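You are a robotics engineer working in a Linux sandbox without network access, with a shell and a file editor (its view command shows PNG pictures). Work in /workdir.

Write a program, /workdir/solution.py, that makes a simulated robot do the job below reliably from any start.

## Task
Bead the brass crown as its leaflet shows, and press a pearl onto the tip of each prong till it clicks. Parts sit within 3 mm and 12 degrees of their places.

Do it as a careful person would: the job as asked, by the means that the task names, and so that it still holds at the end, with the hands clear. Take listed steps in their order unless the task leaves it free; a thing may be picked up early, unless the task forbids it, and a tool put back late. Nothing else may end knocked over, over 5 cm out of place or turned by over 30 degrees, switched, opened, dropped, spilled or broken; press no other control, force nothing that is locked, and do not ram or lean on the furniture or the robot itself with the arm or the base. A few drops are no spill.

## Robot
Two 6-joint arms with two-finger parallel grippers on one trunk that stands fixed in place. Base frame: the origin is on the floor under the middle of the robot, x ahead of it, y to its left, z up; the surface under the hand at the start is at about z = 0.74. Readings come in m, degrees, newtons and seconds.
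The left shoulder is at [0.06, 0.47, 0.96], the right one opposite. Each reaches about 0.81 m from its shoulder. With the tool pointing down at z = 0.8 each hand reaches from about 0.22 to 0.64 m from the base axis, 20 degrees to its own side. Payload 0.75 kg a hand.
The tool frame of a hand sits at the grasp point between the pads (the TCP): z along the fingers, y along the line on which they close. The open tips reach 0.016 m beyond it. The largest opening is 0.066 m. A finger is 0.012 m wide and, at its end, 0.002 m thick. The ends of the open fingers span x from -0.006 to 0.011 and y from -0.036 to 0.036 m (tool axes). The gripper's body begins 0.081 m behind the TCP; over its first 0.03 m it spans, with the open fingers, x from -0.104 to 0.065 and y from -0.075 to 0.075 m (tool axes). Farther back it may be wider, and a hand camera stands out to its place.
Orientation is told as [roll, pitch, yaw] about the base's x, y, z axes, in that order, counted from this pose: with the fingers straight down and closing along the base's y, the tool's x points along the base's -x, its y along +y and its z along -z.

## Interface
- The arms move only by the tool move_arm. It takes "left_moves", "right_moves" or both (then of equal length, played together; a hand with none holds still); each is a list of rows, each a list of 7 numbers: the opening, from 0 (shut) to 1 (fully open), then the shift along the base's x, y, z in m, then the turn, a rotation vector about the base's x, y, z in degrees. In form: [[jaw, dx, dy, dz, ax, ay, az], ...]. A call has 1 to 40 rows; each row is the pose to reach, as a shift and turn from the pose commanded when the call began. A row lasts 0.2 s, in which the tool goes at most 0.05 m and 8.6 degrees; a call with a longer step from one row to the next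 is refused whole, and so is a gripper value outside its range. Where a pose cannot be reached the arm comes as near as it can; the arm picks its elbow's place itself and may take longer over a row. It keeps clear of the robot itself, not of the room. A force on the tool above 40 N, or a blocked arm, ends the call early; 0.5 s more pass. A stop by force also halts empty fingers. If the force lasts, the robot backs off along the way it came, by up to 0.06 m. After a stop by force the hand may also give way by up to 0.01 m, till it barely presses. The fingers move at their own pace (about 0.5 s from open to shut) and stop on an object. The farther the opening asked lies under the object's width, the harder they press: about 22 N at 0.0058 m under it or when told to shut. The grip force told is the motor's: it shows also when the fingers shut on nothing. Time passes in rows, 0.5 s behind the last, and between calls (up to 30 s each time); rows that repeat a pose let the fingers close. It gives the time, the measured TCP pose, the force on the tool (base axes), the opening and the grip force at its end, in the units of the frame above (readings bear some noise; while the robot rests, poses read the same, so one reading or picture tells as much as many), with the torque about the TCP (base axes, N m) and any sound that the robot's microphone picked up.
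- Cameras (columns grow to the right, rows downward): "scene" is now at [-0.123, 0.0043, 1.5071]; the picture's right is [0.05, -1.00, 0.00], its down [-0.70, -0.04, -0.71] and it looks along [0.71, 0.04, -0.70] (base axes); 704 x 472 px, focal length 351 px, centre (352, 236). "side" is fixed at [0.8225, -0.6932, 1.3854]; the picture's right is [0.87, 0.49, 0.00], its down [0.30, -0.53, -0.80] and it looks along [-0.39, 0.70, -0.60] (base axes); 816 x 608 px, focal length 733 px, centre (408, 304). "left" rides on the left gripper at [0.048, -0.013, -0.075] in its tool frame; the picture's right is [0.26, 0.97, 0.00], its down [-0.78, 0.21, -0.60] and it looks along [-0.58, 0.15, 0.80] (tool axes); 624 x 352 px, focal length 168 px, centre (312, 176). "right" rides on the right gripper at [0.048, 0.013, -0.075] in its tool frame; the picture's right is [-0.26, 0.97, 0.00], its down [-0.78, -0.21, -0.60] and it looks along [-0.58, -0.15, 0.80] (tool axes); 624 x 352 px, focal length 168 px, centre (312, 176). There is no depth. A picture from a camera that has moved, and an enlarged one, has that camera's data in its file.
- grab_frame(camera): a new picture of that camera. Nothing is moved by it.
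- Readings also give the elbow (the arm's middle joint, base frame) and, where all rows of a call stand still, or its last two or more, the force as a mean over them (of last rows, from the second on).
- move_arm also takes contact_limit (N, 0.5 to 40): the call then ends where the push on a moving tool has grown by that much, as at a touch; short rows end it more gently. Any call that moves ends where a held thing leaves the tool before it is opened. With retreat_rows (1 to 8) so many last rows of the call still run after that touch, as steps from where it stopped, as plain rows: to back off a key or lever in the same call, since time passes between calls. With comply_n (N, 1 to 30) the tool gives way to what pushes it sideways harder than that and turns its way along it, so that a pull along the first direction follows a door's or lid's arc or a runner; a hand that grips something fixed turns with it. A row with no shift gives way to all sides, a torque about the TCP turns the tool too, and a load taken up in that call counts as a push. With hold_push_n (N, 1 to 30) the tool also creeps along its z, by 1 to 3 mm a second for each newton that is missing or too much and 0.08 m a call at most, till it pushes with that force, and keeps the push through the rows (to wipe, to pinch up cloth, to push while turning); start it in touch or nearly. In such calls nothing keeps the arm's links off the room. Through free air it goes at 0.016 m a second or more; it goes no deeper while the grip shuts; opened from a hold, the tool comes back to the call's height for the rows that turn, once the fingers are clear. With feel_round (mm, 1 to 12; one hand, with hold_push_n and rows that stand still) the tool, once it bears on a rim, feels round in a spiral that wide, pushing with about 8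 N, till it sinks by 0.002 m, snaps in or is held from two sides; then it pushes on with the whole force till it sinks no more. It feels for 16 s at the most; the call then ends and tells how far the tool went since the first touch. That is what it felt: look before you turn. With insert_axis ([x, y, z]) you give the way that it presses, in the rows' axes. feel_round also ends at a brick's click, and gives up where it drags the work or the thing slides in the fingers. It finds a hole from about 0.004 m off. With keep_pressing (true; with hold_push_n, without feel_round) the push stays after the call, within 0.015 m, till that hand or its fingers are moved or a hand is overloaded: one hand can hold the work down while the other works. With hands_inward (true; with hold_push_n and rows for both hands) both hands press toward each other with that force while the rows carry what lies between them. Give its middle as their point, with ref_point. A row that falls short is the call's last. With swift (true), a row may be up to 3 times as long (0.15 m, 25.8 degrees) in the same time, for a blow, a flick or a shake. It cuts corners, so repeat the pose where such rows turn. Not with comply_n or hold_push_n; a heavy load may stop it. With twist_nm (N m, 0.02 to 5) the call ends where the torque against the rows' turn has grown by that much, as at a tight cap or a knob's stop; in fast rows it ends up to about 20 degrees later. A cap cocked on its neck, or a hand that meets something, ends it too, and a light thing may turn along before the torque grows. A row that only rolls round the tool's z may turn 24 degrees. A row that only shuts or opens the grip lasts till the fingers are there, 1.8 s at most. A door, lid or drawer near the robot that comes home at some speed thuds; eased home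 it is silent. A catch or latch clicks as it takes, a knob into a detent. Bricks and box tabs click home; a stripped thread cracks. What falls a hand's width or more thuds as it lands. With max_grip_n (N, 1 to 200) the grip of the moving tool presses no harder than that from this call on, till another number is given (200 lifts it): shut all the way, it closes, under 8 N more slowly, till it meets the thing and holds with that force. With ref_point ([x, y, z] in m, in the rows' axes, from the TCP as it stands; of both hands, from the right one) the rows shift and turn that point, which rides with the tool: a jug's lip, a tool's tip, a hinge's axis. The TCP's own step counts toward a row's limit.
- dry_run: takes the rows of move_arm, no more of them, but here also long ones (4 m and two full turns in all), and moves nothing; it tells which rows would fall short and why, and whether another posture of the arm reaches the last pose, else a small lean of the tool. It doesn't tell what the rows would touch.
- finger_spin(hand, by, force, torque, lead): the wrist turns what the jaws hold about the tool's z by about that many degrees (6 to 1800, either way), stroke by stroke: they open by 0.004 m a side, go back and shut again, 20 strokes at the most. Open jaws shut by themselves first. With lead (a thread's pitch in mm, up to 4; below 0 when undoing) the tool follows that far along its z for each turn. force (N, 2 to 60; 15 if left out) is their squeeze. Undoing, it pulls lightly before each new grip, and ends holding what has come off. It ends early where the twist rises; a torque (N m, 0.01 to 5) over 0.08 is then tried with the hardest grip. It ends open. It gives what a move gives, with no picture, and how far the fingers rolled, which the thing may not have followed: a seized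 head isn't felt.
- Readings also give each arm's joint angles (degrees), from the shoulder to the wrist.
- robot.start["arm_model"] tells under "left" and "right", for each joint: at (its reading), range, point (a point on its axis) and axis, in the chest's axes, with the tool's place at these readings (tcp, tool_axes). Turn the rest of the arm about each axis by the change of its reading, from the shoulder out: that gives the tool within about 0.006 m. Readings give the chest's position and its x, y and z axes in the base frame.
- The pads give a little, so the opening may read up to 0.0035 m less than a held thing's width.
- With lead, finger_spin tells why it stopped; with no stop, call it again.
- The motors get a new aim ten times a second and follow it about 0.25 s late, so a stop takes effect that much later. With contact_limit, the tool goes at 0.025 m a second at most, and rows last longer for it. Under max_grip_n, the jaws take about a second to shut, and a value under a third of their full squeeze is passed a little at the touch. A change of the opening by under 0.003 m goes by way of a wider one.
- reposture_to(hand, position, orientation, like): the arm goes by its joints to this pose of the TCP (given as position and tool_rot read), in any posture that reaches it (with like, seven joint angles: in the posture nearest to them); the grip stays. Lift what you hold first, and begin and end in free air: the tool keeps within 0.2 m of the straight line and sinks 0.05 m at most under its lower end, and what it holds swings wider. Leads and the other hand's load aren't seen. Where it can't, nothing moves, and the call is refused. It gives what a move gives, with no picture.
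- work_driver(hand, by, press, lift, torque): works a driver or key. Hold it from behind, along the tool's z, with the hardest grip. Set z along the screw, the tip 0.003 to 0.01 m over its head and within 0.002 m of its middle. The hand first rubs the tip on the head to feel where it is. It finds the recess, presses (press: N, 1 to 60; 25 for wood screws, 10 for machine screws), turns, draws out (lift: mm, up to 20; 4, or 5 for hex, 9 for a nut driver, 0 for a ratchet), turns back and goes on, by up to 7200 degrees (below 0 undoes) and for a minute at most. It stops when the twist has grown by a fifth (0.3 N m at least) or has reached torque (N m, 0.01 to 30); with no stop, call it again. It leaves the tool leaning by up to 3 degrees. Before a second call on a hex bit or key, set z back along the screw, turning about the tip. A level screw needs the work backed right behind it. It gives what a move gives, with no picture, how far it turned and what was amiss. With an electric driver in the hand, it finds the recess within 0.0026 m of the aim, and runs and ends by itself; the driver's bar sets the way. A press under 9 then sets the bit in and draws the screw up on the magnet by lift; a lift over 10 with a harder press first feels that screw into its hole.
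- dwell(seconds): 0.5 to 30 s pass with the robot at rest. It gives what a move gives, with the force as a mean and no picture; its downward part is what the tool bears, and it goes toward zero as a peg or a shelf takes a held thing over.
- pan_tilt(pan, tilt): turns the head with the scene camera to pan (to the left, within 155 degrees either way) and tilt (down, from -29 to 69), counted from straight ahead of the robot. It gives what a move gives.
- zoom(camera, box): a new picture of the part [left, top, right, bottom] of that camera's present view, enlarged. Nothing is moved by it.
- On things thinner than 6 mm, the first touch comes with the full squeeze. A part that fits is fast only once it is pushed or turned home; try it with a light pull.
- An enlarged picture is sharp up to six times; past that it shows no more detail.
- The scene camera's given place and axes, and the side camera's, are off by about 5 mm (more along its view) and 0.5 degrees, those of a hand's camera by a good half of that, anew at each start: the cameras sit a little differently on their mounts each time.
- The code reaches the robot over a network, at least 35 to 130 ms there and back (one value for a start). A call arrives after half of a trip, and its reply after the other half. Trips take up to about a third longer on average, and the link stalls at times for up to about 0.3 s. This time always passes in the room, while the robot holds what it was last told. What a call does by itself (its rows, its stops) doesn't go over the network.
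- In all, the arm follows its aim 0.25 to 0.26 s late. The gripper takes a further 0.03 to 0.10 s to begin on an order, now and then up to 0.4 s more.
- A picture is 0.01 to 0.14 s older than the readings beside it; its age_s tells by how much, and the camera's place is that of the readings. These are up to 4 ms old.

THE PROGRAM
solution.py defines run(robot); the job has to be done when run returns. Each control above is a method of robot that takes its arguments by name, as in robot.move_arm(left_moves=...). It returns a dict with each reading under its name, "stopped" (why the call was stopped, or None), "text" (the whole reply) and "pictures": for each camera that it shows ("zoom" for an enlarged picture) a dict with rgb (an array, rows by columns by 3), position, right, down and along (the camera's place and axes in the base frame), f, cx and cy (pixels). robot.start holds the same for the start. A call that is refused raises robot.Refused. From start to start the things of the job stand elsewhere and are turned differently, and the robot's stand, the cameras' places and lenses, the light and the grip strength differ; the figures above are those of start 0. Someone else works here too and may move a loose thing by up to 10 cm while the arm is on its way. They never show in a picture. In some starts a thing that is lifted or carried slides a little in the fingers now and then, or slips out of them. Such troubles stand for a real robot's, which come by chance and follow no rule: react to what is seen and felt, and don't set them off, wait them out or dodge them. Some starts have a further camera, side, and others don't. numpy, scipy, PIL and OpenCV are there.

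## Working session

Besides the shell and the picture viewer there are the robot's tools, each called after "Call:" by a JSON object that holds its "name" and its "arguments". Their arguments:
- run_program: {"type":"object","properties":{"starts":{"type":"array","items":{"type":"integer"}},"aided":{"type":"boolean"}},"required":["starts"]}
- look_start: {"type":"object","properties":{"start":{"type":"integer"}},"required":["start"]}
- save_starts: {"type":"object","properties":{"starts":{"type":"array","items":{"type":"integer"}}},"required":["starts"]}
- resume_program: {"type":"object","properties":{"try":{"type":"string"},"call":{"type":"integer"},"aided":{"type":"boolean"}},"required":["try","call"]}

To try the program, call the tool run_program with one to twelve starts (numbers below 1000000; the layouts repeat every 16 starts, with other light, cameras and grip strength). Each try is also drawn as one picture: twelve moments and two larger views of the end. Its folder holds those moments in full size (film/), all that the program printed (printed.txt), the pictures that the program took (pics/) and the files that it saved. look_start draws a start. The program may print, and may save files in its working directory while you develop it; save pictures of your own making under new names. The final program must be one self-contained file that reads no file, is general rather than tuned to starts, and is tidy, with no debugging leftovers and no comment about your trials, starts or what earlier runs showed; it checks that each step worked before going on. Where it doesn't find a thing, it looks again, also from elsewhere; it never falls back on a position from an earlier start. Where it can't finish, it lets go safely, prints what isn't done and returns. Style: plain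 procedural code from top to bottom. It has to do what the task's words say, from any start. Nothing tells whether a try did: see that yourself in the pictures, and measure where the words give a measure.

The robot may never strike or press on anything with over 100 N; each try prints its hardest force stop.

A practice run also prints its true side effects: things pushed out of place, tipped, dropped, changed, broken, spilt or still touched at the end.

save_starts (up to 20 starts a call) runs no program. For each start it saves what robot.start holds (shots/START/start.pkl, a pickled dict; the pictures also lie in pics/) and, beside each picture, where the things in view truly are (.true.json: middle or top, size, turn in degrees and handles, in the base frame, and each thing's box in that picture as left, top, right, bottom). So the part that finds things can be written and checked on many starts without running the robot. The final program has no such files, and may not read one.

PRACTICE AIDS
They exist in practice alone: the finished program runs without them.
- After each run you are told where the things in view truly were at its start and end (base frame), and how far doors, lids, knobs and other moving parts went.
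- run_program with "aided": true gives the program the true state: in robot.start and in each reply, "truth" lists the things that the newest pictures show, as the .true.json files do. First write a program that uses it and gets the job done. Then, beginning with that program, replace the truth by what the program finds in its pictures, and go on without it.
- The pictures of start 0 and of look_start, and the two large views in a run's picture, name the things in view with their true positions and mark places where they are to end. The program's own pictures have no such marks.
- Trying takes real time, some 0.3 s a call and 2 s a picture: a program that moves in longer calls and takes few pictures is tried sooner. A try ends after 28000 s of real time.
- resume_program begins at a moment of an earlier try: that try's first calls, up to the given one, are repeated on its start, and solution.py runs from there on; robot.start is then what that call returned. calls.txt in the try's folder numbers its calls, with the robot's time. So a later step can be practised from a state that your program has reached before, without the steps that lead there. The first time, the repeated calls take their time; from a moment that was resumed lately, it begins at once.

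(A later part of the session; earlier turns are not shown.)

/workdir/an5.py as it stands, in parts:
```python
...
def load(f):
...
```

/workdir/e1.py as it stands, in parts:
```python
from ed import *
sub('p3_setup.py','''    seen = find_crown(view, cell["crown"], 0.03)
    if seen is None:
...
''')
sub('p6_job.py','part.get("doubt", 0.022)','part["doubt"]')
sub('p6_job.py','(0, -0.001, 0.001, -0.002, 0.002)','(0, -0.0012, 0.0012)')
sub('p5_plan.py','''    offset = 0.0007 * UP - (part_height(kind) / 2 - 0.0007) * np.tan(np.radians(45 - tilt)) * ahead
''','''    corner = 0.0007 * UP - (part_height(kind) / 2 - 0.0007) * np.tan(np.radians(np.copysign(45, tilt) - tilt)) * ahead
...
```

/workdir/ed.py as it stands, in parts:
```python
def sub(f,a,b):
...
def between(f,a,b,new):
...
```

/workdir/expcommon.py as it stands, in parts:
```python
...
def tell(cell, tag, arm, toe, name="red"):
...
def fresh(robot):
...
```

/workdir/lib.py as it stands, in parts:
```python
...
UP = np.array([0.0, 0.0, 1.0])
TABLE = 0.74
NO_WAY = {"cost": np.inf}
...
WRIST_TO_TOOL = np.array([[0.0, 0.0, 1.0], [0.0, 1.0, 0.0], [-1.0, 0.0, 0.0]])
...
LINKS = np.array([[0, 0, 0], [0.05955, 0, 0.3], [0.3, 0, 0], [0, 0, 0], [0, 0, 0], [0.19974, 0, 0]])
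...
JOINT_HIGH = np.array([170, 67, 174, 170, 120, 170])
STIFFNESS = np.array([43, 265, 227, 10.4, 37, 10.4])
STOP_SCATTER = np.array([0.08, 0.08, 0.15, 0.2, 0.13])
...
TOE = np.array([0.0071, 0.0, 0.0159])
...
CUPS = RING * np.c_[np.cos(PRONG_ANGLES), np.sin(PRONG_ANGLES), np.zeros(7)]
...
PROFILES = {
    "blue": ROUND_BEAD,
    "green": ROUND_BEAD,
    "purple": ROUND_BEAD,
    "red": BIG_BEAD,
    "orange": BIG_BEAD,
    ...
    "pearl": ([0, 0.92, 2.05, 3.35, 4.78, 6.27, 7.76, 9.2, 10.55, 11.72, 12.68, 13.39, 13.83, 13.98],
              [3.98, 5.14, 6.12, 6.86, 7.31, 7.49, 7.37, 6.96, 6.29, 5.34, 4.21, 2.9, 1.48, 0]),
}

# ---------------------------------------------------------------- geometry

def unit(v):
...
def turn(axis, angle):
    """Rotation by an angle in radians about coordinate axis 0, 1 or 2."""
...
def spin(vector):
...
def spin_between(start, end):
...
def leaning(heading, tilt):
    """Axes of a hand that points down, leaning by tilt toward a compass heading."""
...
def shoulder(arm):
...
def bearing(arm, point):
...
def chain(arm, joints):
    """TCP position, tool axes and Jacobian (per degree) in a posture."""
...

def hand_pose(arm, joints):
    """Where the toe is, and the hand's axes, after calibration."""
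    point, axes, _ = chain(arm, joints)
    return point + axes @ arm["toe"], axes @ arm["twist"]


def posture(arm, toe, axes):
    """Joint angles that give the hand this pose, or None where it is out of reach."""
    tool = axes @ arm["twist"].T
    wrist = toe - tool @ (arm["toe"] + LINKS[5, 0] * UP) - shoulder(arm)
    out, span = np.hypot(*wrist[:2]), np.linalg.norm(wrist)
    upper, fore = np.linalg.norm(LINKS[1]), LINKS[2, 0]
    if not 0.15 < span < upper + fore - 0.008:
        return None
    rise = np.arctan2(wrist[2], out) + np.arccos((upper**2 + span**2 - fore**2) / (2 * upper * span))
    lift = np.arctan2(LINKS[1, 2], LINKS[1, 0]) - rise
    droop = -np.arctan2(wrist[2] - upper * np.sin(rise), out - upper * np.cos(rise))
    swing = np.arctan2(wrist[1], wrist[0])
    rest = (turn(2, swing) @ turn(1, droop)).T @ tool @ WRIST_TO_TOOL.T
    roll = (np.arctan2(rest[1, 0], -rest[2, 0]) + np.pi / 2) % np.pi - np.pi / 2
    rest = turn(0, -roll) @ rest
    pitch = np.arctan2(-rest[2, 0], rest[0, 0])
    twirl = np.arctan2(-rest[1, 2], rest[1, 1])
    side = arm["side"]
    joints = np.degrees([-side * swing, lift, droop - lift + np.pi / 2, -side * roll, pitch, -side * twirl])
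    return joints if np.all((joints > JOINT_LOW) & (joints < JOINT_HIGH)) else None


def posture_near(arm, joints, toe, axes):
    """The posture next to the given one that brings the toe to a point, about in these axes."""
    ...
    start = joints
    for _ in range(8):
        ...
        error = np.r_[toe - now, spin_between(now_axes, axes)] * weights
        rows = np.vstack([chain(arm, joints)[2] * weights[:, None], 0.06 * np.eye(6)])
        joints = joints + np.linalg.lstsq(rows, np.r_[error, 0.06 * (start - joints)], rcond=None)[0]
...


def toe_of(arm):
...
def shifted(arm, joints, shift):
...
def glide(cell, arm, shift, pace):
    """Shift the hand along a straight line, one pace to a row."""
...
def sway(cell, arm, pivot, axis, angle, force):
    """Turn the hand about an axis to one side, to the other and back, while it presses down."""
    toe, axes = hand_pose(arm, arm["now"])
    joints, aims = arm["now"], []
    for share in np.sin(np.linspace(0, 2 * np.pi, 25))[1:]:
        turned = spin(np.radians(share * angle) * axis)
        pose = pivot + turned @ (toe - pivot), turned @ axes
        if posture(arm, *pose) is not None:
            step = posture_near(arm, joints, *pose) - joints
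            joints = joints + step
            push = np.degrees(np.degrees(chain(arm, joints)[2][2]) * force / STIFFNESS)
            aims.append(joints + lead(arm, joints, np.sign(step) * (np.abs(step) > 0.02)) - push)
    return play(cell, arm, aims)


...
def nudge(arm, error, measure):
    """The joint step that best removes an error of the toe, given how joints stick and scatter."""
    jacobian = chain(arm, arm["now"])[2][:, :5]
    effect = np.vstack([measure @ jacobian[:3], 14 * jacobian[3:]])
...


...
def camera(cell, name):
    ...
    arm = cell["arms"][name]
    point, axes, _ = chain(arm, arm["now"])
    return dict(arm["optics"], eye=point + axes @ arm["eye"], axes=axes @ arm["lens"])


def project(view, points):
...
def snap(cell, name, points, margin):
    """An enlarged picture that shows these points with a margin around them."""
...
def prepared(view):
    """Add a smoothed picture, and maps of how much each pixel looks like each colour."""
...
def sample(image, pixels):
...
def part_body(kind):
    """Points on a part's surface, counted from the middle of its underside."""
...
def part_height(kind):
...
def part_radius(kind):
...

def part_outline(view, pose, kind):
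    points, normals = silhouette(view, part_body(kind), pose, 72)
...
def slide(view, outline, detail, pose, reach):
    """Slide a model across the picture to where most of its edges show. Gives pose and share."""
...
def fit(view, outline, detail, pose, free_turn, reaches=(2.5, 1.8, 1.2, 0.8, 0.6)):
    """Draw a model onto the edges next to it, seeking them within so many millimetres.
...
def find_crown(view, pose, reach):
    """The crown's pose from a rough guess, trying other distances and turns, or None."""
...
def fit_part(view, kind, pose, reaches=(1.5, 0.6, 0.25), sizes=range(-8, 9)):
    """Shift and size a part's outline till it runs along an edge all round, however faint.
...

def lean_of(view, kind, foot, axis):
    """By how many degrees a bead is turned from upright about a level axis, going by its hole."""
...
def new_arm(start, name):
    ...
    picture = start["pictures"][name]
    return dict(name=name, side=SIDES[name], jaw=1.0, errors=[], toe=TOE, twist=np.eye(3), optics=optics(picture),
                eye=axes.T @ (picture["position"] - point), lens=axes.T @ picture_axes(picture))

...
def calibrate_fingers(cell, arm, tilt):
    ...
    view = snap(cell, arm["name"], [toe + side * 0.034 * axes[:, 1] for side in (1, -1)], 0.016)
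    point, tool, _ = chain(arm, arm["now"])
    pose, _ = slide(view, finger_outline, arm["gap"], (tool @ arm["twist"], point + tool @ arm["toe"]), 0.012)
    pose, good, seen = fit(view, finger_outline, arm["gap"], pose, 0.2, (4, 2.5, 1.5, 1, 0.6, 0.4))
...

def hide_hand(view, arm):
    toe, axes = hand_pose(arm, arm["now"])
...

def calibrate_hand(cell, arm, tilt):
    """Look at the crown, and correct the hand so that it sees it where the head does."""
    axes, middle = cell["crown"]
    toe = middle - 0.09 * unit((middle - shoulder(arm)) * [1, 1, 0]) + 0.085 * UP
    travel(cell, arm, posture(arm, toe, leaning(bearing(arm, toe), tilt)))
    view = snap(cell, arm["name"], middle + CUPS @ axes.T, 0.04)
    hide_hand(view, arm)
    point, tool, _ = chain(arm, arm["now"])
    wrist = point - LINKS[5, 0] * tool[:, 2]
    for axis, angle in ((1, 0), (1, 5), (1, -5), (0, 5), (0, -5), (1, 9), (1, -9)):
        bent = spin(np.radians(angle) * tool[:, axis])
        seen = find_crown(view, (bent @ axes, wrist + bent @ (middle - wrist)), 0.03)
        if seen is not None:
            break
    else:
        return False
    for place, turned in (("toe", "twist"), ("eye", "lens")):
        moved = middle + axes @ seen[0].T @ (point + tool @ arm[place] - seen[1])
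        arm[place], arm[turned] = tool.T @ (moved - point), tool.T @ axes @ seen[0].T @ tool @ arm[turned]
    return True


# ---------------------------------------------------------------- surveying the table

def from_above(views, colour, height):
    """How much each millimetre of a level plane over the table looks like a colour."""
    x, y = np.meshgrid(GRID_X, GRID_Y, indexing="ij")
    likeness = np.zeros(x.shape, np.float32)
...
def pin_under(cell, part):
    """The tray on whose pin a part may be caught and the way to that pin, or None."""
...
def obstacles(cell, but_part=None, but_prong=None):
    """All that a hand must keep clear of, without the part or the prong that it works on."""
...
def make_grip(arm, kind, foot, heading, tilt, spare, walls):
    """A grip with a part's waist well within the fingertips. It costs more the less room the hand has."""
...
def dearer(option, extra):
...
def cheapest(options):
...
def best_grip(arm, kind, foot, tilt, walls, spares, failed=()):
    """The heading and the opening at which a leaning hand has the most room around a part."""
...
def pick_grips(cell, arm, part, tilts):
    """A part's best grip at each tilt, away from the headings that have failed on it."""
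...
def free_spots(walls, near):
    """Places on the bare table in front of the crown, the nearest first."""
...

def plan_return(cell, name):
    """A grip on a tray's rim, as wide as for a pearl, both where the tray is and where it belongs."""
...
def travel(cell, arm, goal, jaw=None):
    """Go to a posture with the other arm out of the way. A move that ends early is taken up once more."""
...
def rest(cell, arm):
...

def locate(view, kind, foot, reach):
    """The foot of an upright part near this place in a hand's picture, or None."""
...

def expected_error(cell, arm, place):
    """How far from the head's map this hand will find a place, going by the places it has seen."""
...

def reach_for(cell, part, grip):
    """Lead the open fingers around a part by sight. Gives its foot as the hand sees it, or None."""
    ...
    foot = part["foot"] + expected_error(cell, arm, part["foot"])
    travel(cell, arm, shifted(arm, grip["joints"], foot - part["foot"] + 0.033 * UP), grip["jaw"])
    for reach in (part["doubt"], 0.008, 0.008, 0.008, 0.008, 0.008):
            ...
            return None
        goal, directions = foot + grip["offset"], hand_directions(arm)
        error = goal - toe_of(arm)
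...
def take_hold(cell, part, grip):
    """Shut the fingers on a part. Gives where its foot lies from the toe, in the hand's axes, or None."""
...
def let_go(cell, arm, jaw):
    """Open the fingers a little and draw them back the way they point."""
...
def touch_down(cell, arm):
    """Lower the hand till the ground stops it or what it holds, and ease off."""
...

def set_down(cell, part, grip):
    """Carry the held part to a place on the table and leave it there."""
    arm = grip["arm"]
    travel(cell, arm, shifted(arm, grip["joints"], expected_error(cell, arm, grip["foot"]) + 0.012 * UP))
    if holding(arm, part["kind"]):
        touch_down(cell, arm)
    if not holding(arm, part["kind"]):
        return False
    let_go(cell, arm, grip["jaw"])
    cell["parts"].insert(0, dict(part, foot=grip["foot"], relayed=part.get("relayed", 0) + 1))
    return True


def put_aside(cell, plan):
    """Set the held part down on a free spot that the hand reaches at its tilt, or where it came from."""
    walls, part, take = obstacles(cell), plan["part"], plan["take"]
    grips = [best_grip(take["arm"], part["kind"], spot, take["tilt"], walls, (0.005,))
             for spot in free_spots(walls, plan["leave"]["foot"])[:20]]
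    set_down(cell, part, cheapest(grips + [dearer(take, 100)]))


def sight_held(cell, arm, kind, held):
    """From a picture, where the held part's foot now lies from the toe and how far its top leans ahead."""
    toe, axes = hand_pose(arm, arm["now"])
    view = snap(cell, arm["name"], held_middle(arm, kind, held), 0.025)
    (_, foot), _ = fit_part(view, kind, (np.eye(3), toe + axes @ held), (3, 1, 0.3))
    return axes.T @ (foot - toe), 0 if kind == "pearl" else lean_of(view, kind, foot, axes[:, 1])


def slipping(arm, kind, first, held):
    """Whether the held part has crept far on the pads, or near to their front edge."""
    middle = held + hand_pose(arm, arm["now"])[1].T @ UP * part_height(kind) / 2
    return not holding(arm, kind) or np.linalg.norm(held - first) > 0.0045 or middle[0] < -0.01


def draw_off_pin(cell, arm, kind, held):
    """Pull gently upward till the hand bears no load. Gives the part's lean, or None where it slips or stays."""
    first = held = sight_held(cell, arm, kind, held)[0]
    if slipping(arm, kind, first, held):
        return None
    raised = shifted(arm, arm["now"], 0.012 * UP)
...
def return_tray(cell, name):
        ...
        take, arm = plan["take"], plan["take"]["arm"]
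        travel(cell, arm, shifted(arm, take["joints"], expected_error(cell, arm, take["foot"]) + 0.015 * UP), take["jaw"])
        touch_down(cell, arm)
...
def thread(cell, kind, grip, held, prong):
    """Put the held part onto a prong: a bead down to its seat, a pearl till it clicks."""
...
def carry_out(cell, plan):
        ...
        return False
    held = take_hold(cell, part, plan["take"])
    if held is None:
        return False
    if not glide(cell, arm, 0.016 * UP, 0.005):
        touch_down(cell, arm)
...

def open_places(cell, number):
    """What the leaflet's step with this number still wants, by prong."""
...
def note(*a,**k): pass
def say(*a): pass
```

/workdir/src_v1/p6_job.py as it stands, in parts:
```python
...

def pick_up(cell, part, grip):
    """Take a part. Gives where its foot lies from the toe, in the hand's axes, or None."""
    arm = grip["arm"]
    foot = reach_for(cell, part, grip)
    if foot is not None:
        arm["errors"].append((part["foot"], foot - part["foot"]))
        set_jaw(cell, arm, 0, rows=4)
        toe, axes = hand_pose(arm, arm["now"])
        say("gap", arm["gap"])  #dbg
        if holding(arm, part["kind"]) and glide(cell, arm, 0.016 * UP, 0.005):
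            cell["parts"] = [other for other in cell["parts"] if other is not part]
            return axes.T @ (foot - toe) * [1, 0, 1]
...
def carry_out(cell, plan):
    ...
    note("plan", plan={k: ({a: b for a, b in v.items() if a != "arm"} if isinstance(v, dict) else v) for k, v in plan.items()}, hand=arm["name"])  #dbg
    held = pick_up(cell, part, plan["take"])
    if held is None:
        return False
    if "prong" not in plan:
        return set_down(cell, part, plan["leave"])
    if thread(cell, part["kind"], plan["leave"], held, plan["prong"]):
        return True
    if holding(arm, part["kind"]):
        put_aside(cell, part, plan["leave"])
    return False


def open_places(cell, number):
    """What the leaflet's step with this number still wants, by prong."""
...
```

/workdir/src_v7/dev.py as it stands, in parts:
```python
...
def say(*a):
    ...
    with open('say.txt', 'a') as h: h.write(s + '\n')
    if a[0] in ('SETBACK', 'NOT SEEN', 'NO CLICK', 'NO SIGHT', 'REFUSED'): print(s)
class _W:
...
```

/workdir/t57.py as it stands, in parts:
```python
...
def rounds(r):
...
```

View /workdir/pics/m.png

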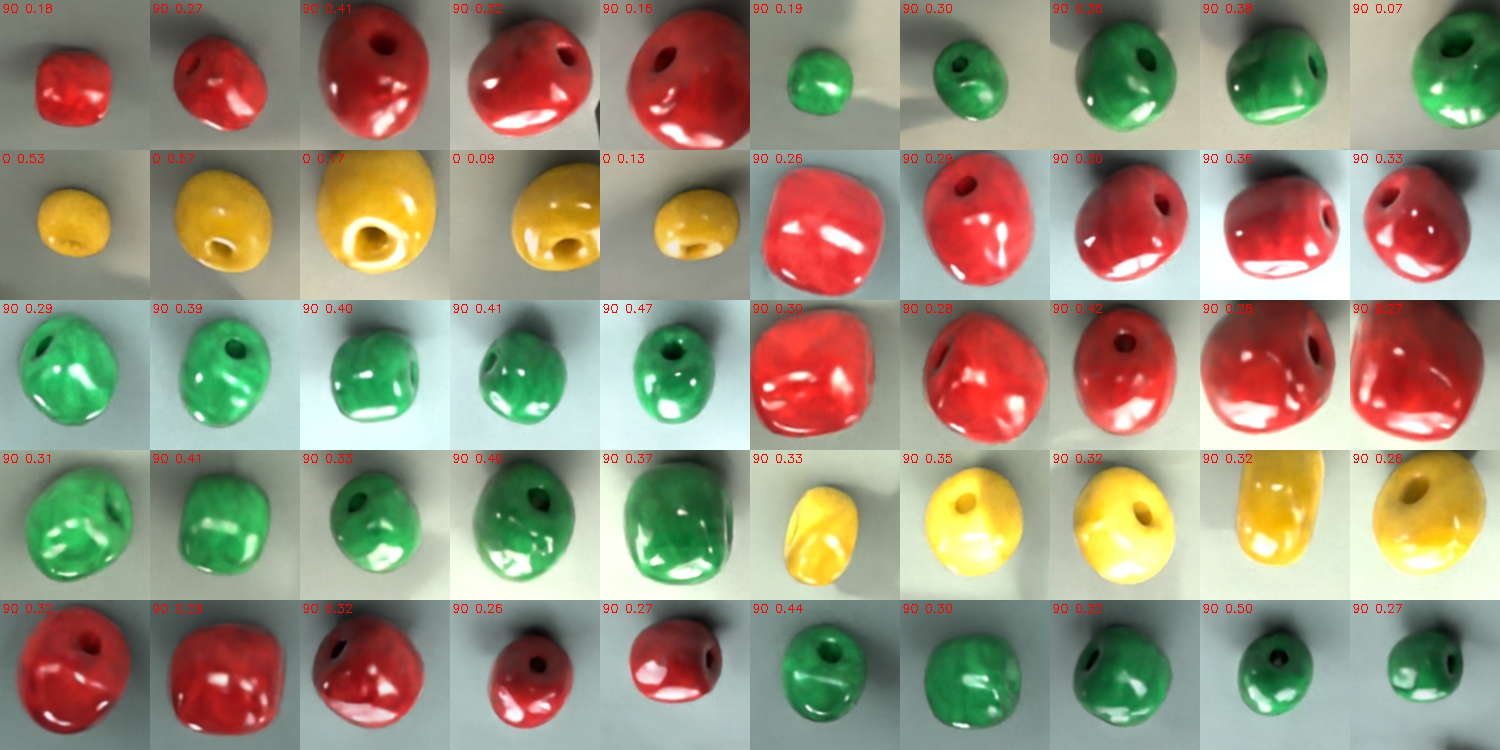

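```bash
cd /workdir && cat > t60.py <<'E'
from t57 import *
import time
def waist(kind): return PROFILES[kind][0][int(np.argmax(PROFILES[kind][1]))]/1000
def stances(kind):
    return [(0,0)]+[(t,h) for t in ((76,138) if kind=='pearl' else (90,)) for h in range(0,360 if kind=='pearl' else 180,10)]
def hole_contrast(view, middle, way, depth):
    angles=np.radians(np.arange(0,360,20)); sight=unit(view['eye']-middle)
    across=unit(np.cross(way,sight))
    circle=np.outer(np.cos(angles),across)+np.outer(np.sin(angles),np.cross(way,across))
    rings=middle+(depth-0.0009)*way+np.multiply.outer((0.0005,0.0012,0.0028,0.0034),circle)
    shades=np.log(sample(view['smooth'],project(view,rings)).mean(2)+10)
    return np.percentile(shades[2:],30)-shades[:2].mean(), way@sight
def evaluate(view,kind,foot):
    W=waist(kind)*UP; out=[]
    for t,h in stances(kind):
        ax=turn(2,np.radians(h))@turn(1,np.radians(t))
        (_,o),share=fit_part(view,kind,(ax,foot+W-ax@W))
        m=o+ax@W; way=-ax[:,2]
        if kind!='pearl' and way@(view['eye']-m)<0: way=-way
        out.append((t,h,share,*hole_contrast(view,m,way,W[2]),*(m-W)))
    return np.array(out)
if __name__=='__main__':
    R=[]
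    if sys.argv[1]=='a':
      for r in ('067_start258','067_start213','067_start236','067_start91'):
        for e in rounds(r):
            if e['loc']['share']<0.17: continue
            v=prepared(dict(e['view'])); hide_hand(v,e['arm'])
            R.append(dict(run=r,kind=e['kind'],tilt=e['truth']['tilt'],az=np.degrees(np.arctan2(-e['way'][1],-e['way'][0]))%360,heading=e['heading'],E=evaluate(v,e['kind'],e['loc']['foot'])))
    else:
      for r in sorted(glob.glob('runs/066_*')):
        L=load(r[5:]); first=False; k=0
        for e in L:
            if e['tag']=='plan': first=True; k+=1
            if e['tag']=='snap': s=e
            if e['tag']=='locate' and first and e['share']>0.25 and k<20:
                first=False
                T=[t for t in s['truth'] if e['kind'] in t['name']]
                t=min(T,key=lambda t:np.linalg.norm(np.array(t['centre'])-e['foot']))
                v=prepared(dict(s['view'])); hide_hand(v,s['arm'])
                R.append(dict(run=r[5:],n=s['n'],kind=e['kind'],tilt=t.get('tilt',0),az=0,heading=0,E=evaluate(v,e['kind'],e['foot'])))
        del L
    pickle.dump(R,open(f'stance_{sys.argv[1]}.pkl','wb'))
E
cp lib.py lib_old.py; time (python3 t60.py a & python3 t60.py b; wait)
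cat > t61.py <<'E'
import pickle,numpy as np
np.set_printoptions(suppress=True,precision=2,linewidth=200)
A=pickle.load(open('stance_a.pkl','rb'));B=pickle.load(open('stance_b.pkl','rb'))
def sc(E): return E[:,2]+0.5*np.clip(E[:,3],0,0.4)*(E[:,4]>0.25)
last=None
for r in A:
    E=r['E'];s=sc(E);k=1+s[1:].argmax();m=360 if r['kind']=='pearl' else 180
    key=(r['run'],r['kind'],r['tilt'])
    if key!=last: print('\n',*key,end=': ')
    last=key
    print('[%d %+d %.2f|%.2f]'%(E[k,0],(E[k,1]-r['az']+m/2)%m-m/2,s[k]-s[0],E[k,2]),end=' ')
print()
for kind in ('pearl','red','green','blue','yellow'):
    U=[r for r in B if r['kind']==kind and r['tilt']<25]
    print(kind,len(U),'margin',np.sort([sc(r['E'])[1:].max()-sc(r['E'])[0] for r in U])[-6:],'share',np.sort([r['E'][0,2] for r in U])[:4])
E
python3 t61.py
```

```text
 067_start258 pearl 76: [76 -36 0.02|0.66] [76 +13 0.16|0.57] 
 067_start258 pearl 138: [138 +18 0.05|0.61] [138 +48 0.20|0.56] 
 067_start258 red 90: [90 -88 -0.05|0.35] [90 -8 0.38|0.54] [90 +1 0.24|0.45] [90 +1 0.43|0.55] 
 067_start258 green 90: [90 +1 0.11|0.55] [90 +1 0.45|0.62] [90 +1 0.35|0.52] [90 +1 0.35|0.54] 
 067_start258 yellow 0: [90 -55 -0.20|0.40] [90 -5 -0.30|0.43] 
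 067_start213 pearl 76: [76 +21 0.02|0.56] [76 +21 0.20|0.58] [76 +11 0.11|0.58] [76 +11 0.02|0.63] [76 +131 0.01|0.68] 
 067_start213 red 90: [90 -2 0.18|0.44] [90 -2 0.35|0.46] [90 +7 0.44|0.56] [90 -2 0.44|0.60] [90 -2 0.43|0.59] 
 067_start213 green 90: [90 -3 0.36|0.45] [90 +6 0.30|0.49] [90 +6 0.17|0.57] [90 +6 0.33|0.55] [90 -3 0.26|0.53] 
 067_start236 pearl 76: [76 +0 0.07|0.70] [76 +0 0.22|0.54] [76 +0 0.18|0.53] [76 +0 0.06|0.64] [76 +129 0.00|0.71] 
 067_start236 red 90: [90 +3 0.14|0.46] [90 +3 0.37|0.45] [90 +3 0.26|0.48] [90 +3 0.45|0.51] [90 +3 0.21|0.48] 
 067_start236 green 90: [90 +12 0.19|0.47] [90 +12 0.09|0.50] [90 +2 0.37|0.50] [90 +12 0.32|0.52] [90 +12 0.12|0.51] 
 067_start236 yellow 90: [90 -1 0.08|0.40] [90 +8 0.31|0.55] [90 -1 0.44|0.56] [90 +88 0.01|0.31] [90 -1 0.41|0.53] 
 067_start91 pearl 76: [76 -3 0.02|0.63] [76 -3 0.20|0.58] [76 -3 0.02|0.56] [138 -173 0.01|0.60] [76 +76 0.01|0.62] 
 067_start91 pearl 138: [138 -18 0.20|0.63] [138 -28 0.21|0.56] [138 +1 0.21|0.54] [138 +1 0.05|0.51] [138 +1 0.01|0.63] 
 067_start91 red 90: [90 +3 0.33|0.45] [90 -6 0.19|0.49] [90 -6 0.46|0.58] [90 +3 0.31|0.56] [90 -6 0.48|0.55] 
 067_start91 green 90: [90 +5 0.28|0.52] [90 +5 0.24|0.54] [90 +5 0.42|0.54] [90 +5 0.27|0.57] [90 -4 0.28|0.52] 
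pearl 41 margin [0.02 0.02 0.02 0.02 0.03 0.03] share [0.38 0.4  0.49 0.5 ]
red 33 margin [-0.22 -0.22 -0.2  -0.2  -0.2  -0.2 ] share [0.45 0.45 0.45 0.46]
green 27 margin [-0.22 -0.21 -0.21 -0.2  -0.2  -0.13] share [0.41 0.45 0.46 0.47]
blue 19 margin [-0.21 -0.21 -0.21 -0.2  -0.19 -0.17] share [0.47 0.48 0.49 0.49]
yellow 8 margin [-0.26 -0.2  -0.2  -0.2  -0.2  -0.07] share [0.42 0.51 0.54 0.54]
real	3m52.026s
user	7m29.346s
sys	0m3.328s
```

```bash
cd /workdir && cat > e2.py <<'E'
from ed import *
# ---- joint-offset calibration
sub('p0_head.py','''STIFFNESS =''','''JOINT_DOUBT = np.array([0.9, 0.7, 0.9, 2.3, 1.5, 1.3])
MAP_DOUBT = np.array([0.007, 0.007, 0.002])
STIFFNESS =''')
sub('p1_arm.py','''def hand_pose(arm, joints):
    """Where the toe is, and the hand's axes, after calibration."""
    point, axes, _ = chain(arm, joints)
    return point + axes @ arm["toe"], axes @ arm["twist"]
''','''def hand_pose(arm, joints):
    """Where the toe is, and the hand's axes, after calibration."""
    point, axes, _ = chain(arm, joints + arm["bias"])
    return point + arm["shift"] + axes @ arm["toe"], axes
''')
sub('p1_arm.py','''    """Joint angles that give the hand this pose, or None where it is out of reach."""
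    tool = axes @ arm["twist"].T
    wrist = toe - tool @ (arm["toe"] + LINKS[5, 0] * UP) - shoulder(arm)
''','''    """Joint angles that give the hand this pose, or None where it is out of reach or too near the trunk."""
    wrist = toe - arm["shift"] - axes @ (arm["toe"] + LINKS[5, 0] * UP) - shoulder(arm)
''')
sub('p1_arm.py','''    if not 0.15 < span < upper + fore - 0.008:''','''    if wrist[0] < 0.125 or not 0.15 < span < upper + fore - 0.008:''')
sub('p1_arm.py',""".T @ tool @ WRIST_TO_TOOL.T""",""".T @ axes @ WRIST_TO_TOOL.T""")
sub('p1_arm.py',"""pitch, -side * twirl])
""","""pitch, -side * twirl])
    joints -= arm["bias"]
""")
sub('p1_arm.py','''np.vstack([chain(arm, joints)[2] * weights[:, None], 0.06''','''np.vstack([chain(arm, joints + arm["bias"])[2] * weights[:, None], 0.06''')
sub('p1_arm.py','''    jacobian = chain(arm, arm["now"])[2][:, :5]''','''    jacobian = chain(arm, arm["now"] + arm["bias"])[2][:, :5]''')
sub('p2_vision.py','''    point, axes, _ = chain(arm, arm["now"])
    return dict(arm["optics"], eye=point + axes @ arm["eye"], axes=axes @ arm["lens"])''','''    toe, axes = hand_pose(arm, arm["now"])
    return dict(arm["optics"], eye=toe + axes @ (arm["eye"] - arm["toe"]), axes=axes @ arm["lens"])''')
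sub('p3_setup.py','''jaw=1.0, errors=[], toe=TOE, twist=np.eye(3), optics=optics(picture),
                eye=''','''jaw=1.0, errors=[], toe=TOE, bias=np.zeros(6), shift=np.zeros(3),
                optics=optics(picture), eye=''')
between('p3_setup.py','''    point, tool, _ = chain(arm, arm["now"])
    pose, _ = slide''','''def hide_hand''','''    toe, axes = hand_pose(arm, arm["now"])
    pose, _ = slide(view, finger_outline, arm["gap"], (axes, toe), 0.012)
    pose, good, seen = fit(view, finger_outline, arm["gap"], pose, 0.2, (4, 2.5, 1.5, 1, 0.6, 0.4))
    say("fingers", arm["name"], good, seen, axes.T @ (pose[1] - toe), np.degrees(spin_between(axes, pose[0])) / 1000)  #dbg
    if good < max(50, 0.5 * seen):
        return False
    arm["toe"] = TOE + axes.T @ (pose[1] - toe)
    return True


''')
between('p3_setup.py','''def calibrate_hand''',None,'''def calibrate_hand(cell, arm, tilt):
    """Look at the crown, and take the likeliest joint errors and shift that put it where the head sees it."""
    axes, middle = cell["crown"]
    toe = middle - 0.09 * unit((middle - shoulder(arm)) * [1, 1, 0]) + 0.085 * UP
    travel(cell, arm, posture(arm, toe, leaning(bearing(arm, toe), tilt)))
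    view = snap(cell, arm["name"], middle + CUPS @ axes.T, 0.04)
    hide_hand(view, arm)
    toe, hand = hand_pose(arm, arm["now"])
    wrist = toe - LINKS[5, 0] * hand[:, 2]
    for axis, angle in ((1, 0), (1, 5), (1, -5), (0, 5), (0, -5), (1, 9), (1, -9)):
        bent = spin(np.radians(angle) * hand[:, axis])
        seen = find_crown(view, (bent @ axes, wrist + bent @ (middle - wrist)), 0.03)
        if seen is not None:
            break
    else:
        return False
    toe, hand = middle + axes @ seen[0].T @ (toe - seen[1]), axes @ seen[0].T @ hand
    doubts = np.r_[JOINT_DOUBT, MAP_DOUBT]
    for _ in range(6):
        now, now_axes = hand_pose(arm, arm["now"])
        slopes = np.hstack([chain(arm, arm["now"] + arm["bias"])[2], np.eye(6, 3)])
        step = doubts * np.linalg.lstsq(slopes * doubts, np.r_[toe - now, spin_between(now_axes, hand)], rcond=None)[0]
        arm["bias"], arm["shift"] = arm["bias"] + step[:6], arm["shift"] + step[6:]
    say("hand", arm["name"], arm["bias"] / 1000, arm["shift"], toe - toe_of(arm))  #dbg
    return True

''')
# ---- stances
sub('p0_head.py','''6.29, 5.34, 4.21, 2.9, 1.48, 0]),
}
''','''6.29, 5.34, 4.21, 2.9, 1.48, 0]),
}
LYING_BEAD = [(heading, 90) for heading in range(0, 180, 10)]
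LYING_PEARL = [(heading, tilt) for heading in range(0, 360, 10) for tilt in (76, 138)] + [(0, 179)]
''')
between('p2_vision.py','def lean_of',None,'''def hole_contrast(view, kind, middle, way):
    """How much darker a part is where this way from its middle leaves it, than around there."""
    angles, sight = np.radians(np.arange(0, 360, 20)), unit(view["eye"] - middle)
    across = unit(np.cross(way, sight))
    circle = np.outer(np.cos(angles), across) + np.outer(np.sin(angles), np.cross(way, across))
    rings = middle + (part_waist(kind) - 0.0009) * way + np.multiply.outer((0.0005, 0.0012, 0.0028, 0.0034), circle)
    shades = np.log(sample(view["smooth"], project(view, rings)).mean(2) + 10)
    return np.percentile(shades[2:], 30) - shades[:2].mean() if way @ sight > 0.25 else 0


def lean_of(view, kind, foot, axis):
    """By how many degrees a held bead is turned from upright about a level axis, going by its hole."""
    leans = np.arange(-40, 41, 2)
    contrasts = [hole_contrast(view, kind, foot + part_waist(kind) * UP, spin(np.radians(lean) * axis) @ UP)
                 for lean in leans]
    note("lean", contrasts=contrasts)  #dbg
    return leans[np.argmax(contrasts)] if max(contrasts) > 0.1 else 0


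def fit_stance(view, kind, foot):
    """Like fit_part, for a part that may lie on its side. Its foot is told as if it stood upright."""
    waist, fits = part_waist(kind) * UP, []
    for heading, tilt in [(0, 0)] + (LYING_PEARL if kind == "pearl" else LYING_BEAD):
        axes = turn(2, np.radians(heading)) @ turn(1, np.radians(tilt))
        (_, underside), share = fit_part(view, kind, (axes, foot + waist - axes @ waist))
        middle = underside + axes @ waist
        ends = (-1,) if kind == "pearl" else (-1, 1)
        hole = max(hole_contrast(view, kind, middle, end * axes[:, 2]) for end in ends)
        fits.append((share + 0.5 * np.clip(hole, 0, 0.4) + 0.07 * (tilt == 0), (axes, middle - waist), share))
    return max(fits, key=lambda fitted: fitted[0])[1:]

''')
sub('p2_vision.py','''def part_outline''','''def part_waist(kind):
    return PROFILES[kind][0][np.argmax(PROFILES[kind][1])] / 1000


def part_outline''')
sub('p5_plan.py','''def plan_return''','''def plan_righting(cell, part, axes):
    """Two grips whose tilts differ so that a lying part is set down with its hole turned downward."""
    kind, foot, walls, options = part["kind"], part["foot"], obstacles(cell, but_part=part), []
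    heading = np.degrees(np.arctan2(axes[1, 2], axes[0, 2]))
    for arm, (turned, first, second) in itertools.product(cell["arms"].values(), ((0, -30, 47), (180, 47, -30))):
        take = make_grip(arm, kind, foot, heading + turned, first, 0.008, walls)
        leave = best_grip(arm, kind, foot, second, walls, (0.005,))
        offset = (heading + turned - bearing(arm, foot) + 180) % 360 - 180
        cost = take["cost"] + leave["cost"] + (offset / 60)**2 + 5 * (arm is not cell["busy"])
        options.append(dict(cost=cost, take=take, leave=leave))
    return cheapest(options)


def plan_return''')
between('p6_job.py','def locate','def expected_error','''def locate(cell, arm, kind, foot, reach, enough=0.4):
    """The axes and the foot of a loose part near this place, as the hand sees it, or None.

    It counts as upright if the share of its outline that fits an upright part is enough.
    """
    view = snap(cell, arm["name"], foot + UP * part_height(kind) / 2, reach + part_radius(kind) + 0.004)
    hide_hand(view, arm)
    pose, _ = slide(view, part_outline, kind, (np.eye(3), foot), reach)
    pose, share = fit_part(view, kind, pose)
    if 0.15 < share < enough:
        pose, share = fit_stance(view, kind, pose[1])
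        say("stance", kind, pose[0][:, 2], share)  #dbg
    inner = project(view, pose[1] + 0.6 * part_body(kind) + 0.2 * part_height(kind) * UP)
    likeness = sample(view["maps"]["white" if kind == "pearl" else kind], inner[None]).mean()
    note("locate", kind=kind, guess=foot, foot=pose[1], share=share, likeness=likeness)  #dbg
    return pose if share > 0.25 and likeness > 0.4 else None


''')
sub('p6_job.py','''def reach_for(cell, part, grip):''','''def laden(arm):
    return arm["jaw"] == 0 and arm["gap"] > 0.003


def hover(cell, grip, height, jaw=None):
    """Bring a hand to this height over the place of a grip."""
    arm = grip["arm"]
    travel(cell, arm, shifted(arm, grip["joints"], expected_error(cell, arm, grip["foot"]) + height * UP), jaw)


def reach_for(cell, part, grip):''')
between('p6_job.py','''    travel(cell, arm, shifted(arm, grip["joints"], foot - part["foot"] + 0.033''','''        goal, directions = foot''','''    hover(cell, grip, 0.033, grip["jaw"])
    for reach in (part["doubt"], 0.008, 0.008, 0.008, 0.008, 0.008):
        seen = locate(cell, arm, kind, foot, reach)
        if seen is None:
            cell["empty"].append(part["foot"])
            return None
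        foot, part["upright"] = seen[1], seen[0][2, 2] > 0.9
''')
between('p6_job.py','def set_down','def sight_held','''def set_down(cell, part, grip):
    """Carry the held part to a place on the table and leave it there."""
    arm = grip["arm"]
    hover(cell, grip, 0.012)
    if laden(arm):
        touch_down(cell, arm)
    if not laden(arm):
        return False
    let_go(cell, arm, grip["jaw"])
    part.update(foot=grip["foot"], relayed=part.get("relayed", 0) + 1)
    cell["parts"].insert(0, part)
    return True


def look_round(cell, arm, part):
    """Look at a part from all sides. Gives its axes if it is seen to lie on its side, else None."""
    kind, foot = part["kind"], part["foot"] + expected_error(cell, arm, part["foot"])
    for offset in (0, 65, -65, -130, 130) if kind == "pearl" else (0, 65):
        heading = bearing(arm, foot) + offset
        grip = make_grip(arm, kind, part["foot"] + 0.033 * UP, heading, 42, 0.008, obstacles(cell))
        if grip["cost"] > 0:
            continue
        hover(cell, grip, 0, 1)
        seen = locate(cell, arm, kind, foot, 0.03, enough=1)
        if seen is not None and seen[0][2, 2] < 0.9:
            part["foot"] = part["foot"] + (seen[1] - foot) * [1, 1, 0]
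            return seen[0]
    return None


def put_aside(cell, part, take):
    """Set the held part down on a free spot near the shoulder, and turn it upright if it lies on its side."""
    arm, walls = take["arm"], obstacles(cell)
    leave = cheapest([best_grip(arm, part["kind"], spot, take["tilt"], walls, (0.005,))
                      for spot in free_spots(walls, [0.38, 0.22 * arm["side"], TABLE])[:20]] + [dearer(take, 100)])
    for turns_left in (3, 2, 1, 0):
        axes = look_round(cell, arm, part) if set_down(cell, part, leave) and turns_left else None
        plan = NO_WAY if axes is None else plan_righting(cell, part, axes)
        say("RIGHTING", plan["cost"], part["foot"], *[plan[k][j] for k in ("take", "leave") for j in ("heading", "tilt") if plan["cost"] < np.inf])  #dbg
        if plan["cost"] > 15 or pick_up(cell, part, plan["take"]) is None:
            return
        leave = plan["leave"]


''')
sub('p6_job.py','''def set_down(''','''def pick_up(cell, part, grip):
    """Take hold of a part and lift it. One that doesn't come up is let go again."""
    held = take_hold(cell, part, grip)
    if held is None or glide(cell, grip["arm"], 0.016 * UP, 0.005):
        return held
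    touch_down(cell, grip["arm"])
    let_go(cell, grip["arm"], grip["jaw"])
    return None


def set_down(''')
between('p6_job.py','''    held = take_hold(cell, part, plan["take"])
    if held is None:
        return False
    if not glide''','def open_places','''    held = pick_up(cell, part, plan["take"])
    if held is None:
        return False
    if part["upright"] and "prong" not in plan:
        return set_down(cell, part, plan["leave"])
    if part["upright"] and thread(cell, part["kind"], plan["leave"], held, plan["prong"]):
        return True
    if laden(arm):
        put_aside(cell, part, plan["take"])
    return False


''')
sub('p6_job.py','''        travel(cell, arm, shifted(arm, take["joints"], expected_error(cell, arm, take["foot"]) + 0.015 * UP), take["jaw"])''','''        hover(cell, take, 0.015, take["jaw"])''')
E
python3 e2.py && sed -i "s/'NO SIGHT', 'REFUSED'/'NO SIGHT', 'REFUSED', 'RIGHTING'/" src/dev.py && python3 build.py lib && python3 -c "import lib" && python3 -m pyflakes lib.py 2>/dev/null; grep -n "twist" src/*.py
cat > expW.py <<'E'

def run(robot):
    cell = fresh(robot)
    rng = np.random.default_rng(int(1e5 * cell["stand"][0]))
    for name, kind in (("right", "pearl"), ("left", "red"), ("left", "green"), ("right", "pearl"), ("left", "yellow")):
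        arm = cell["arms"][name]
        options = [dict(g, part=p) for p in cell["parts"] if p["kind"] == kind and not pin_under(cell, p) and "relayed" not in p for g in pick_grips(cell, arm, p, (46, 40))]
        take = cheapest(options)
        if take["cost"] > 10: continue
        part = take["part"]
        if pick_up(cell, part, take) is None: continue
        if kind == "pearl" and rng.random() < 0.5:
            walls = obstacles(cell)
            leave = cheapest(best_grip(arm, kind, s, -30, walls, (0.005,)) for s in free_spots(walls, [0.38, 0.22 * arm["side"], TABLE])[:20])
            set_down(cell, part, leave)
            take = make_grip(arm, kind, leave["foot"], leave["heading"] + 25, 44, 0.008, walls)
            if take["cost"] > 10 or pick_up(cell, part, take) is None: continue
        walls = obstacles(cell)
        leave = cheapest(make_grip(arm, kind, s, bearing(arm, s) + rng.uniform(-140, 140), -30, 0.005, walls) for s in free_spots(walls, [0.38, 0.22 * arm["side"], TABLE])[:20])
        set_down(cell, part, leave)
        take = pick_grips(cell, arm, part, (38,))[0]
        if take["cost"] > 10 or pick_up(cell, part, take) is None:
            say("RIGHTING", "no pick"); continue
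        tell(cell, "before", arm, part["foot"], kind)
        put_aside(cell, part, take)
        rest(cell, cell["busy"]); snap(cell, "scene", part["foot"], 0.05)
        tell(cell, "after", arm, part["foot"], kind)
    say("end")
E
python3 build.py dev expcommon.py expW.py
```

```text
(no output)
```

Call:
{"name": "run_program", "arguments": {"starts": [258,213,236,91], "aided": true}}

```text
start 258: the program ran to its end; ended at 709 s after 317 calls; force stops 2, the hardest at 40 N; side effects: none; picture: runs/068_start258/film.png
truly, at the start (base frame, m): blue crown bead middle [0.539, 0.266, 0.753], turned -148.0 degrees; green crown bead middle [0.519, 0.163, 0.747], turned -169.0 degrees; red crown bead middle [0.594, 0.435, 0.749], turned 157.0 degrees; green crown bead middle [0.623, 0.223, 0.754], turned -151.0 degrees; red crown bead middle [0.696, 0.37, 0.749], turned 105.0 degrees; yellow crown bead middle [0.538, 0.328, 0.751], turned -159.0 degrees; red crown bead middle [0.643, 0.429, 0.749], turned 33.0 degrees; green crown bead middle [0.438, 0.118, 0.747], turned 63.0 degrees; blue crown bead middle [0.386, 0.256, 0.747], turned -18.0 degrees; pearl middle [0.423, -0.166, 0.747], turned 80.0 degrees; pearl middle [0.514, -0.069, 0.747], turned -124.0 degrees; pearl middle [0.401, 0.011, 0.747], turned -123.0 degrees; pearl middle [0.365, -0.106, 0.747], turned -79.0 degrees; pearl middle [0.403, -0.28, 0.747], turned -26.0 degrees; pearl middle [0.545, -0.141, 0.753], turned -112.0 degrees; pearl middle [0.544, -0.23, 0.753], turned 58.0 degrees
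truly, at the end (base frame, m): blue crown bead middle [0.539, 0.266, 0.753], turned -148.0 degrees; green crown bead middle [0.519, 0.163, 0.747], turned -169.0 degrees; red crown bead middle [0.594, 0.435, 0.749], turned 157.0 degrees; green crown bead middle [0.623, 0.223, 0.753], turned -151.0 degrees; red crown bead middle [0.363, 0.201, 0.749], turned -158.0 degrees; yellow crown bead middle [0.329, 0.167, 0.745], turned 83.0 degrees; red crown bead middle [0.643, 0.429, 0.749], turned 33.0 degrees; green crown bead middle [0.326, 0.224, 0.747], turned 59.0 degrees; blue crown bead middle [0.386, 0.256, 0.747], turned -18.0 degrees; pearl middle [0.408, -0.252, 0.747], turned 48.0 degrees; pearl middle [0.514, -0.069, 0.747], turned -124.0 degrees; pearl middle [0.401, 0.011, 0.747], turned -123.0 degrees; pearl middle [0.365, -0.106, 0.747], turned -79.0 degrees; pearl middle [0.37, -0.22, 0.747], turned -14.0 degrees; pearl middle [0.545, -0.141, 0.753], turned -112.0 degrees; pearl middle [0.544, -0.23, 0.753], turned 58.0 degrees
  66 RIGHTING inf [380.0 -210.0 740.0]
 102 RIGHTING 2.2113 [385.7 204.2 740.0] 50.0000 -30 -39.2221 47
 125 RIGHTING inf [385.7 204.2 740.0]
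 163 RIGHTING 0.0973 [349.8 237.6 740.0] 340.0000 47 -38.7203 -30
 183 REFUSED
 185 RIGHTING inf [349.8 237.6 740.0]
 240 RIGHTING 0.0015 [420.3 -242.2 740.0] 30.0000 -30 32.2997 47
 274 RIGHTING inf [420.3 -242.2 740.0]
 311 REFUSED
 313 RIGHTING inf [345.0 175.0 740.0]
wall 442 cpu 55

start 213: the program ran to its end; ended at 688 s after 327 calls; force stops 2, the hardest at 41 N; side effects: none; picture: runs/068_start213/film.png
truly, at the start (base frame, m): blue crown bead middle [0.432, 0.099, 0.747], turned 105.0 degrees; green crown bead middle [0.449, -0.008, 0.747], turned 128.0 degrees; red crown bead middle [0.339, 0.136, 0.749], turned -117.0 degrees; green crown bead middle [0.546, 0.389, 0.747], turned 155.0 degrees; red crown bead middle [0.526, 0.256, 0.756], turned 54.0 degrees; yellow crown bead middle [0.446, -0.067, 0.745], turned -52.0 degrees; red crown bead middle [0.598, 0.338, 0.749], turned 74.0 degrees; green crown bead middle [0.439, 0.146, 0.747], turned -96.0 degrees; blue crown bead middle [0.477, 0.357, 0.747], turned -35.0 degrees; pearl middle [0.451, -0.427, 0.747], turned -97.0 degrees; pearl middle [0.525, -0.439, 0.747], turned 62.0 degrees; pearl middle [0.566, -0.431, 0.747], turned 44.0 degrees; pearl middle [0.408, -0.133, 0.747], turned 129.0 degrees; pearl middle [0.349, -0.256, 0.747], turned 147.0 degrees; pearl middle [0.44, -0.186, 0.747], turned -72.0 degrees; pearl middle [0.659, -0.17, 0.747], turned -122.0 degrees
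truly, at the end (base frame, m): blue crown bead middle [0.432, 0.099, 0.747], turned 105.0 degrees; green crown bead middle [0.449, -0.008, 0.747], turned 128.0 degrees; red crown bead middle [0.387, 0.197, 0.749], turned 38.0 degrees; green crown bead middle [0.388, 0.244, 0.747], turned -43.0 degrees; red crown bead middle [0.526, 0.256, 0.756], turned 54.0 degrees; yellow crown bead middle [0.345, 0.209, 0.745], turned 102.0 degrees; red crown bead middle [0.598, 0.338, 0.749], turned 74.0 degrees; green crown bead middle [0.439, 0.146, 0.747], turned -96.0 degrees; blue crown bead middle [0.477, 0.357, 0.747], turned -35.0 degrees; pearl middle [0.451, -0.427, 0.747], turned -97.0 degrees; pearl middle [0.525, -0.439, 0.747], turned 62.0 degrees; pearl middle [0.39, -0.199, 0.747], turned -166.0 degrees; pearl middle [0.401, -0.056, 0.747], turned 129.0 degrees; pearl middle [0.349, -0.256, 0.747], turned 147.0 degrees; pearl middle [0.335, -0.209, 0.747], turned -75.0 degrees; pearl middle [0.659, -0.17, 0.747], turned -122.0 degrees
  50 RIGHTING 1.3695 [382.9 -209.1 740.0] 50.0000 -30 38.9408 47
  73 RIGHTING 42.5936 [396.4 -196.8 740.0] 20.0000 -30 39.0736 47
 111 RIGHTING 2.1945 [392.6 201.8 740.0] 50.0000 -30 -38.8838 47
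 139 RIGHTING inf [392.6 201.8 740.0]
 180 RIGHTING 1.1176 [382.6 243.2 740.0] 270.0000 47 -27.1052 -30
 203 RIGHTING inf [382.6 243.2 740.0]
 240 RIGHTING 0.1243 [346.6 -208.4 740.0] 30.0000 -30 34.3871 47
 280 RIGHTING inf [346.6 -208.4 740.0]
 325 RIGHTING inf [345.0 210.0 740.0]
wall 436 cpu 54

start 236: the program ran to its end; ended at 723 s after 325 calls; force stops 1, the hardest at 48 N; side effects: none; picture: runs/068_start236/film.png
truly, at the start (base frame, m): blue crown bead middle [0.623, 0.349, 0.747], turned -92.0 degrees; green crown bead middle [0.686, 0.271, 0.747], turned 170.0 degrees; red crown bead middle [0.518, 0.274, 0.755], turned -63.0 degrees; green crown bead middle [0.421, 0.092, 0.747], turned -33.0 degrees; red crown bead middle [0.428, 0.018, 0.749], turned 119.0 degrees; yellow crown bead middle [0.36, 0.281, 0.745], turned -55.0 degrees; red crown bead middle [0.411, -0.089, 0.749], turned 101.0 degrees; green crown bead middle [0.483, 0.229, 0.747], turned 153.0 degrees; blue crown bead middle [0.572, 0.371, 0.747], turned 28.0 degrees; pearl middle [0.431, -0.224, 0.747], turned -136.0 degrees; pearl middle [0.578, -0.458, 0.747], turned -175.0 degrees; pearl middle [0.689, -0.288, 0.747], turned -176.0 degrees; pearl middle [0.514, -0.326, 0.753], turned 56.0 degrees; pearl middle [0.406, -0.023, 0.747], turned 103.0 degrees; pearl middle [0.621, -0.363, 0.753], turned -73.0 degrees; pearl middle [0.438, -0.266, 0.747], turned -38.0 degrees
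truly, at the end (base frame, m): blue crown bead middle [0.623, 0.349, 0.747], turned -92.0 degrees; green crown bead middle [0.686, 0.271, 0.747], turned 170.0 degrees; red crown bead middle [0.518, 0.274, 0.755], turned -63.0 degrees; green crown bead middle [0.437, 0.225, 0.747], turned 165.0 degrees; red crown bead middle [0.398, 0.194, 0.749], turned -56.0 degrees; yellow crown bead middle [0.369, 0.221, 0.745], turned 80.0 degrees; red crown bead middle [0.411, -0.089, 0.749], turned 101.0 degrees; green crown bead middle [0.483, 0.229, 0.747], turned 153.0 degrees; blue crown bead middle [0.572, 0.371, 0.747], turned 28.0 degrees; pearl middle [0.431, -0.224, 0.747], turned -136.0 degrees; pearl middle [0.387, -0.243, 0.747], turned -125.0 degrees; pearl middle [0.389, -0.202, 0.747], turned 142.0 degrees; pearl middle [0.514, -0.326, 0.753], turned 56.0 degrees; pearl middle [0.406, -0.023, 0.747], turned 103.0 degrees; pearl middle [0.621, -0.363, 0.753], turned -73.0 degrees; pearl middle [0.438, -0.266, 0.747], turned -38.0 degrees
  67 RIGHTING 14.7252 [382.6 -205.6 740.0] 60.0000 -30 39.3375 47
  87 RIGHTING 34.3663 [385.0 -199.5 740.0] 40.0000 -30 39.7705 47
 126 RIGHTING 1.8166 [382.7 207.4 740.0] 240.0000 47 -39.1319 -30
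 151 RIGHTING inf [382.7 207.4 740.0]
 191 RIGHTING 1.2688 [418.8 242.1 740.0] 260.0000 47 -32.4144 -30
 211 RIGHTING inf [418.8 242.1 740.0]
 250 RIGHTING 0.1776 [382.7 -241.6 740.0] 10.0000 -30 35.2870 47
 278 RIGHTING inf [382.7 -241.6 740.0]
 323 RIGHTING inf [345.0 245.0 740.0]
wall 447 cpu 53

start 91: the program ran to its end; ended at 652 s after 285 calls; force stops 0; side effects: none; picture: runs/068_start91/film.png
truly, at the start (base frame, m): blue crown bead middle [0.505, 0.251, 0.753], turned 165.0 degrees; green crown bead middle [0.543, 0.143, 0.753], turned 104.0 degrees; red crown bead middle [0.642, 0.323, 0.749], turned -122.0 degrees; green crown bead middle [0.709, 0.22, 0.747], turned 26.0 degrees; red crown bead middle [0.507, 0.178, 0.755], turned -85.0 degrees; yellow crown bead middle [0.53, 0.08, 0.745], turned 28.0 degrees; red crown bead middle [0.452, 0.113, 0.749], turned -41.0 degrees; green crown bead middle [0.579, 0.164, 0.753], turned 126.0 degrees; blue crown bead middle [0.558, 0.355, 0.747], turned -89.0 degrees; pearl middle [0.456, 0.073, 0.747], turned 4.0 degrees; pearl middle [0.582, -0.207, 0.753], turned -47.0 degrees; pearl middle [0.364, -0.285, 0.747], turned 86.0 degrees; pearl middle [0.518, -0.332, 0.753], turned -119.0 degrees; pearl middle [0.663, -0.268, 0.747], turned 67.0 degrees; pearl middle [0.401, -0.097, 0.747], turned -70.0 degrees; pearl middle [0.406, -0.25, 0.747], turned -83.0 degrees
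truly, at the end (base frame, m): blue crown bead middle [0.505, 0.251, 0.753], turned 165.0 degrees; green crown bead middle [0.326, 0.251, 0.748], turned 156.0 degrees; red crown bead middle [0.293, 0.194, 0.749], turned -130.0 degrees; green crown bead middle [0.709, 0.22, 0.747], turned 26.0 degrees; red crown bead middle [0.507, 0.178, 0.755], turned -85.0 degrees; yellow crown bead middle [0.53, 0.08, 0.745], turned 28.0 degrees; red crown bead middle [0.452, 0.113, 0.749], turned -41.0 degrees; green crown bead middle [0.579, 0.164, 0.753], turned 126.0 degrees; blue crown bead middle [0.558, 0.355, 0.747], turned -89.0 degrees; pearl middle [0.456, 0.073, 0.747], turned 4.0 degrees; pearl middle [0.582, -0.207, 0.753], turned -47.0 degrees; pearl middle [0.42, -0.229, 0.747], turned 100.0 degrees; pearl middle [0.518, -0.332, 0.753], turned -119.0 degrees; pearl middle [0.663, -0.268, 0.747], turned 67.0 degrees; pearl middle [0.401, -0.097, 0.747], turned -70.0 degrees; pearl middle [0.382, -0.202, 0.747], turned -48.0 degrees
  80 RIGHTING 0.0367 [377.1 -217.7 740.0] 50.0000 47 38.5098 -30
 110 RIGHTING inf [377.1 -217.7 740.0]
 147 RIGHTING 1.0257 [386.1 203.7 740.0] 260.0000 47 -39.2349 -30
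 165 RIGHTING inf [386.1 203.7 740.0]
 210 RIGHTING no pick
 250 RIGHTING 2.6056 [412.4 -239.9 740.0] 130.0000 -30 33.1494 47
 282 RIGHTING inf [412.4 -239.9 740.0]
wall 417 cpu 63
```

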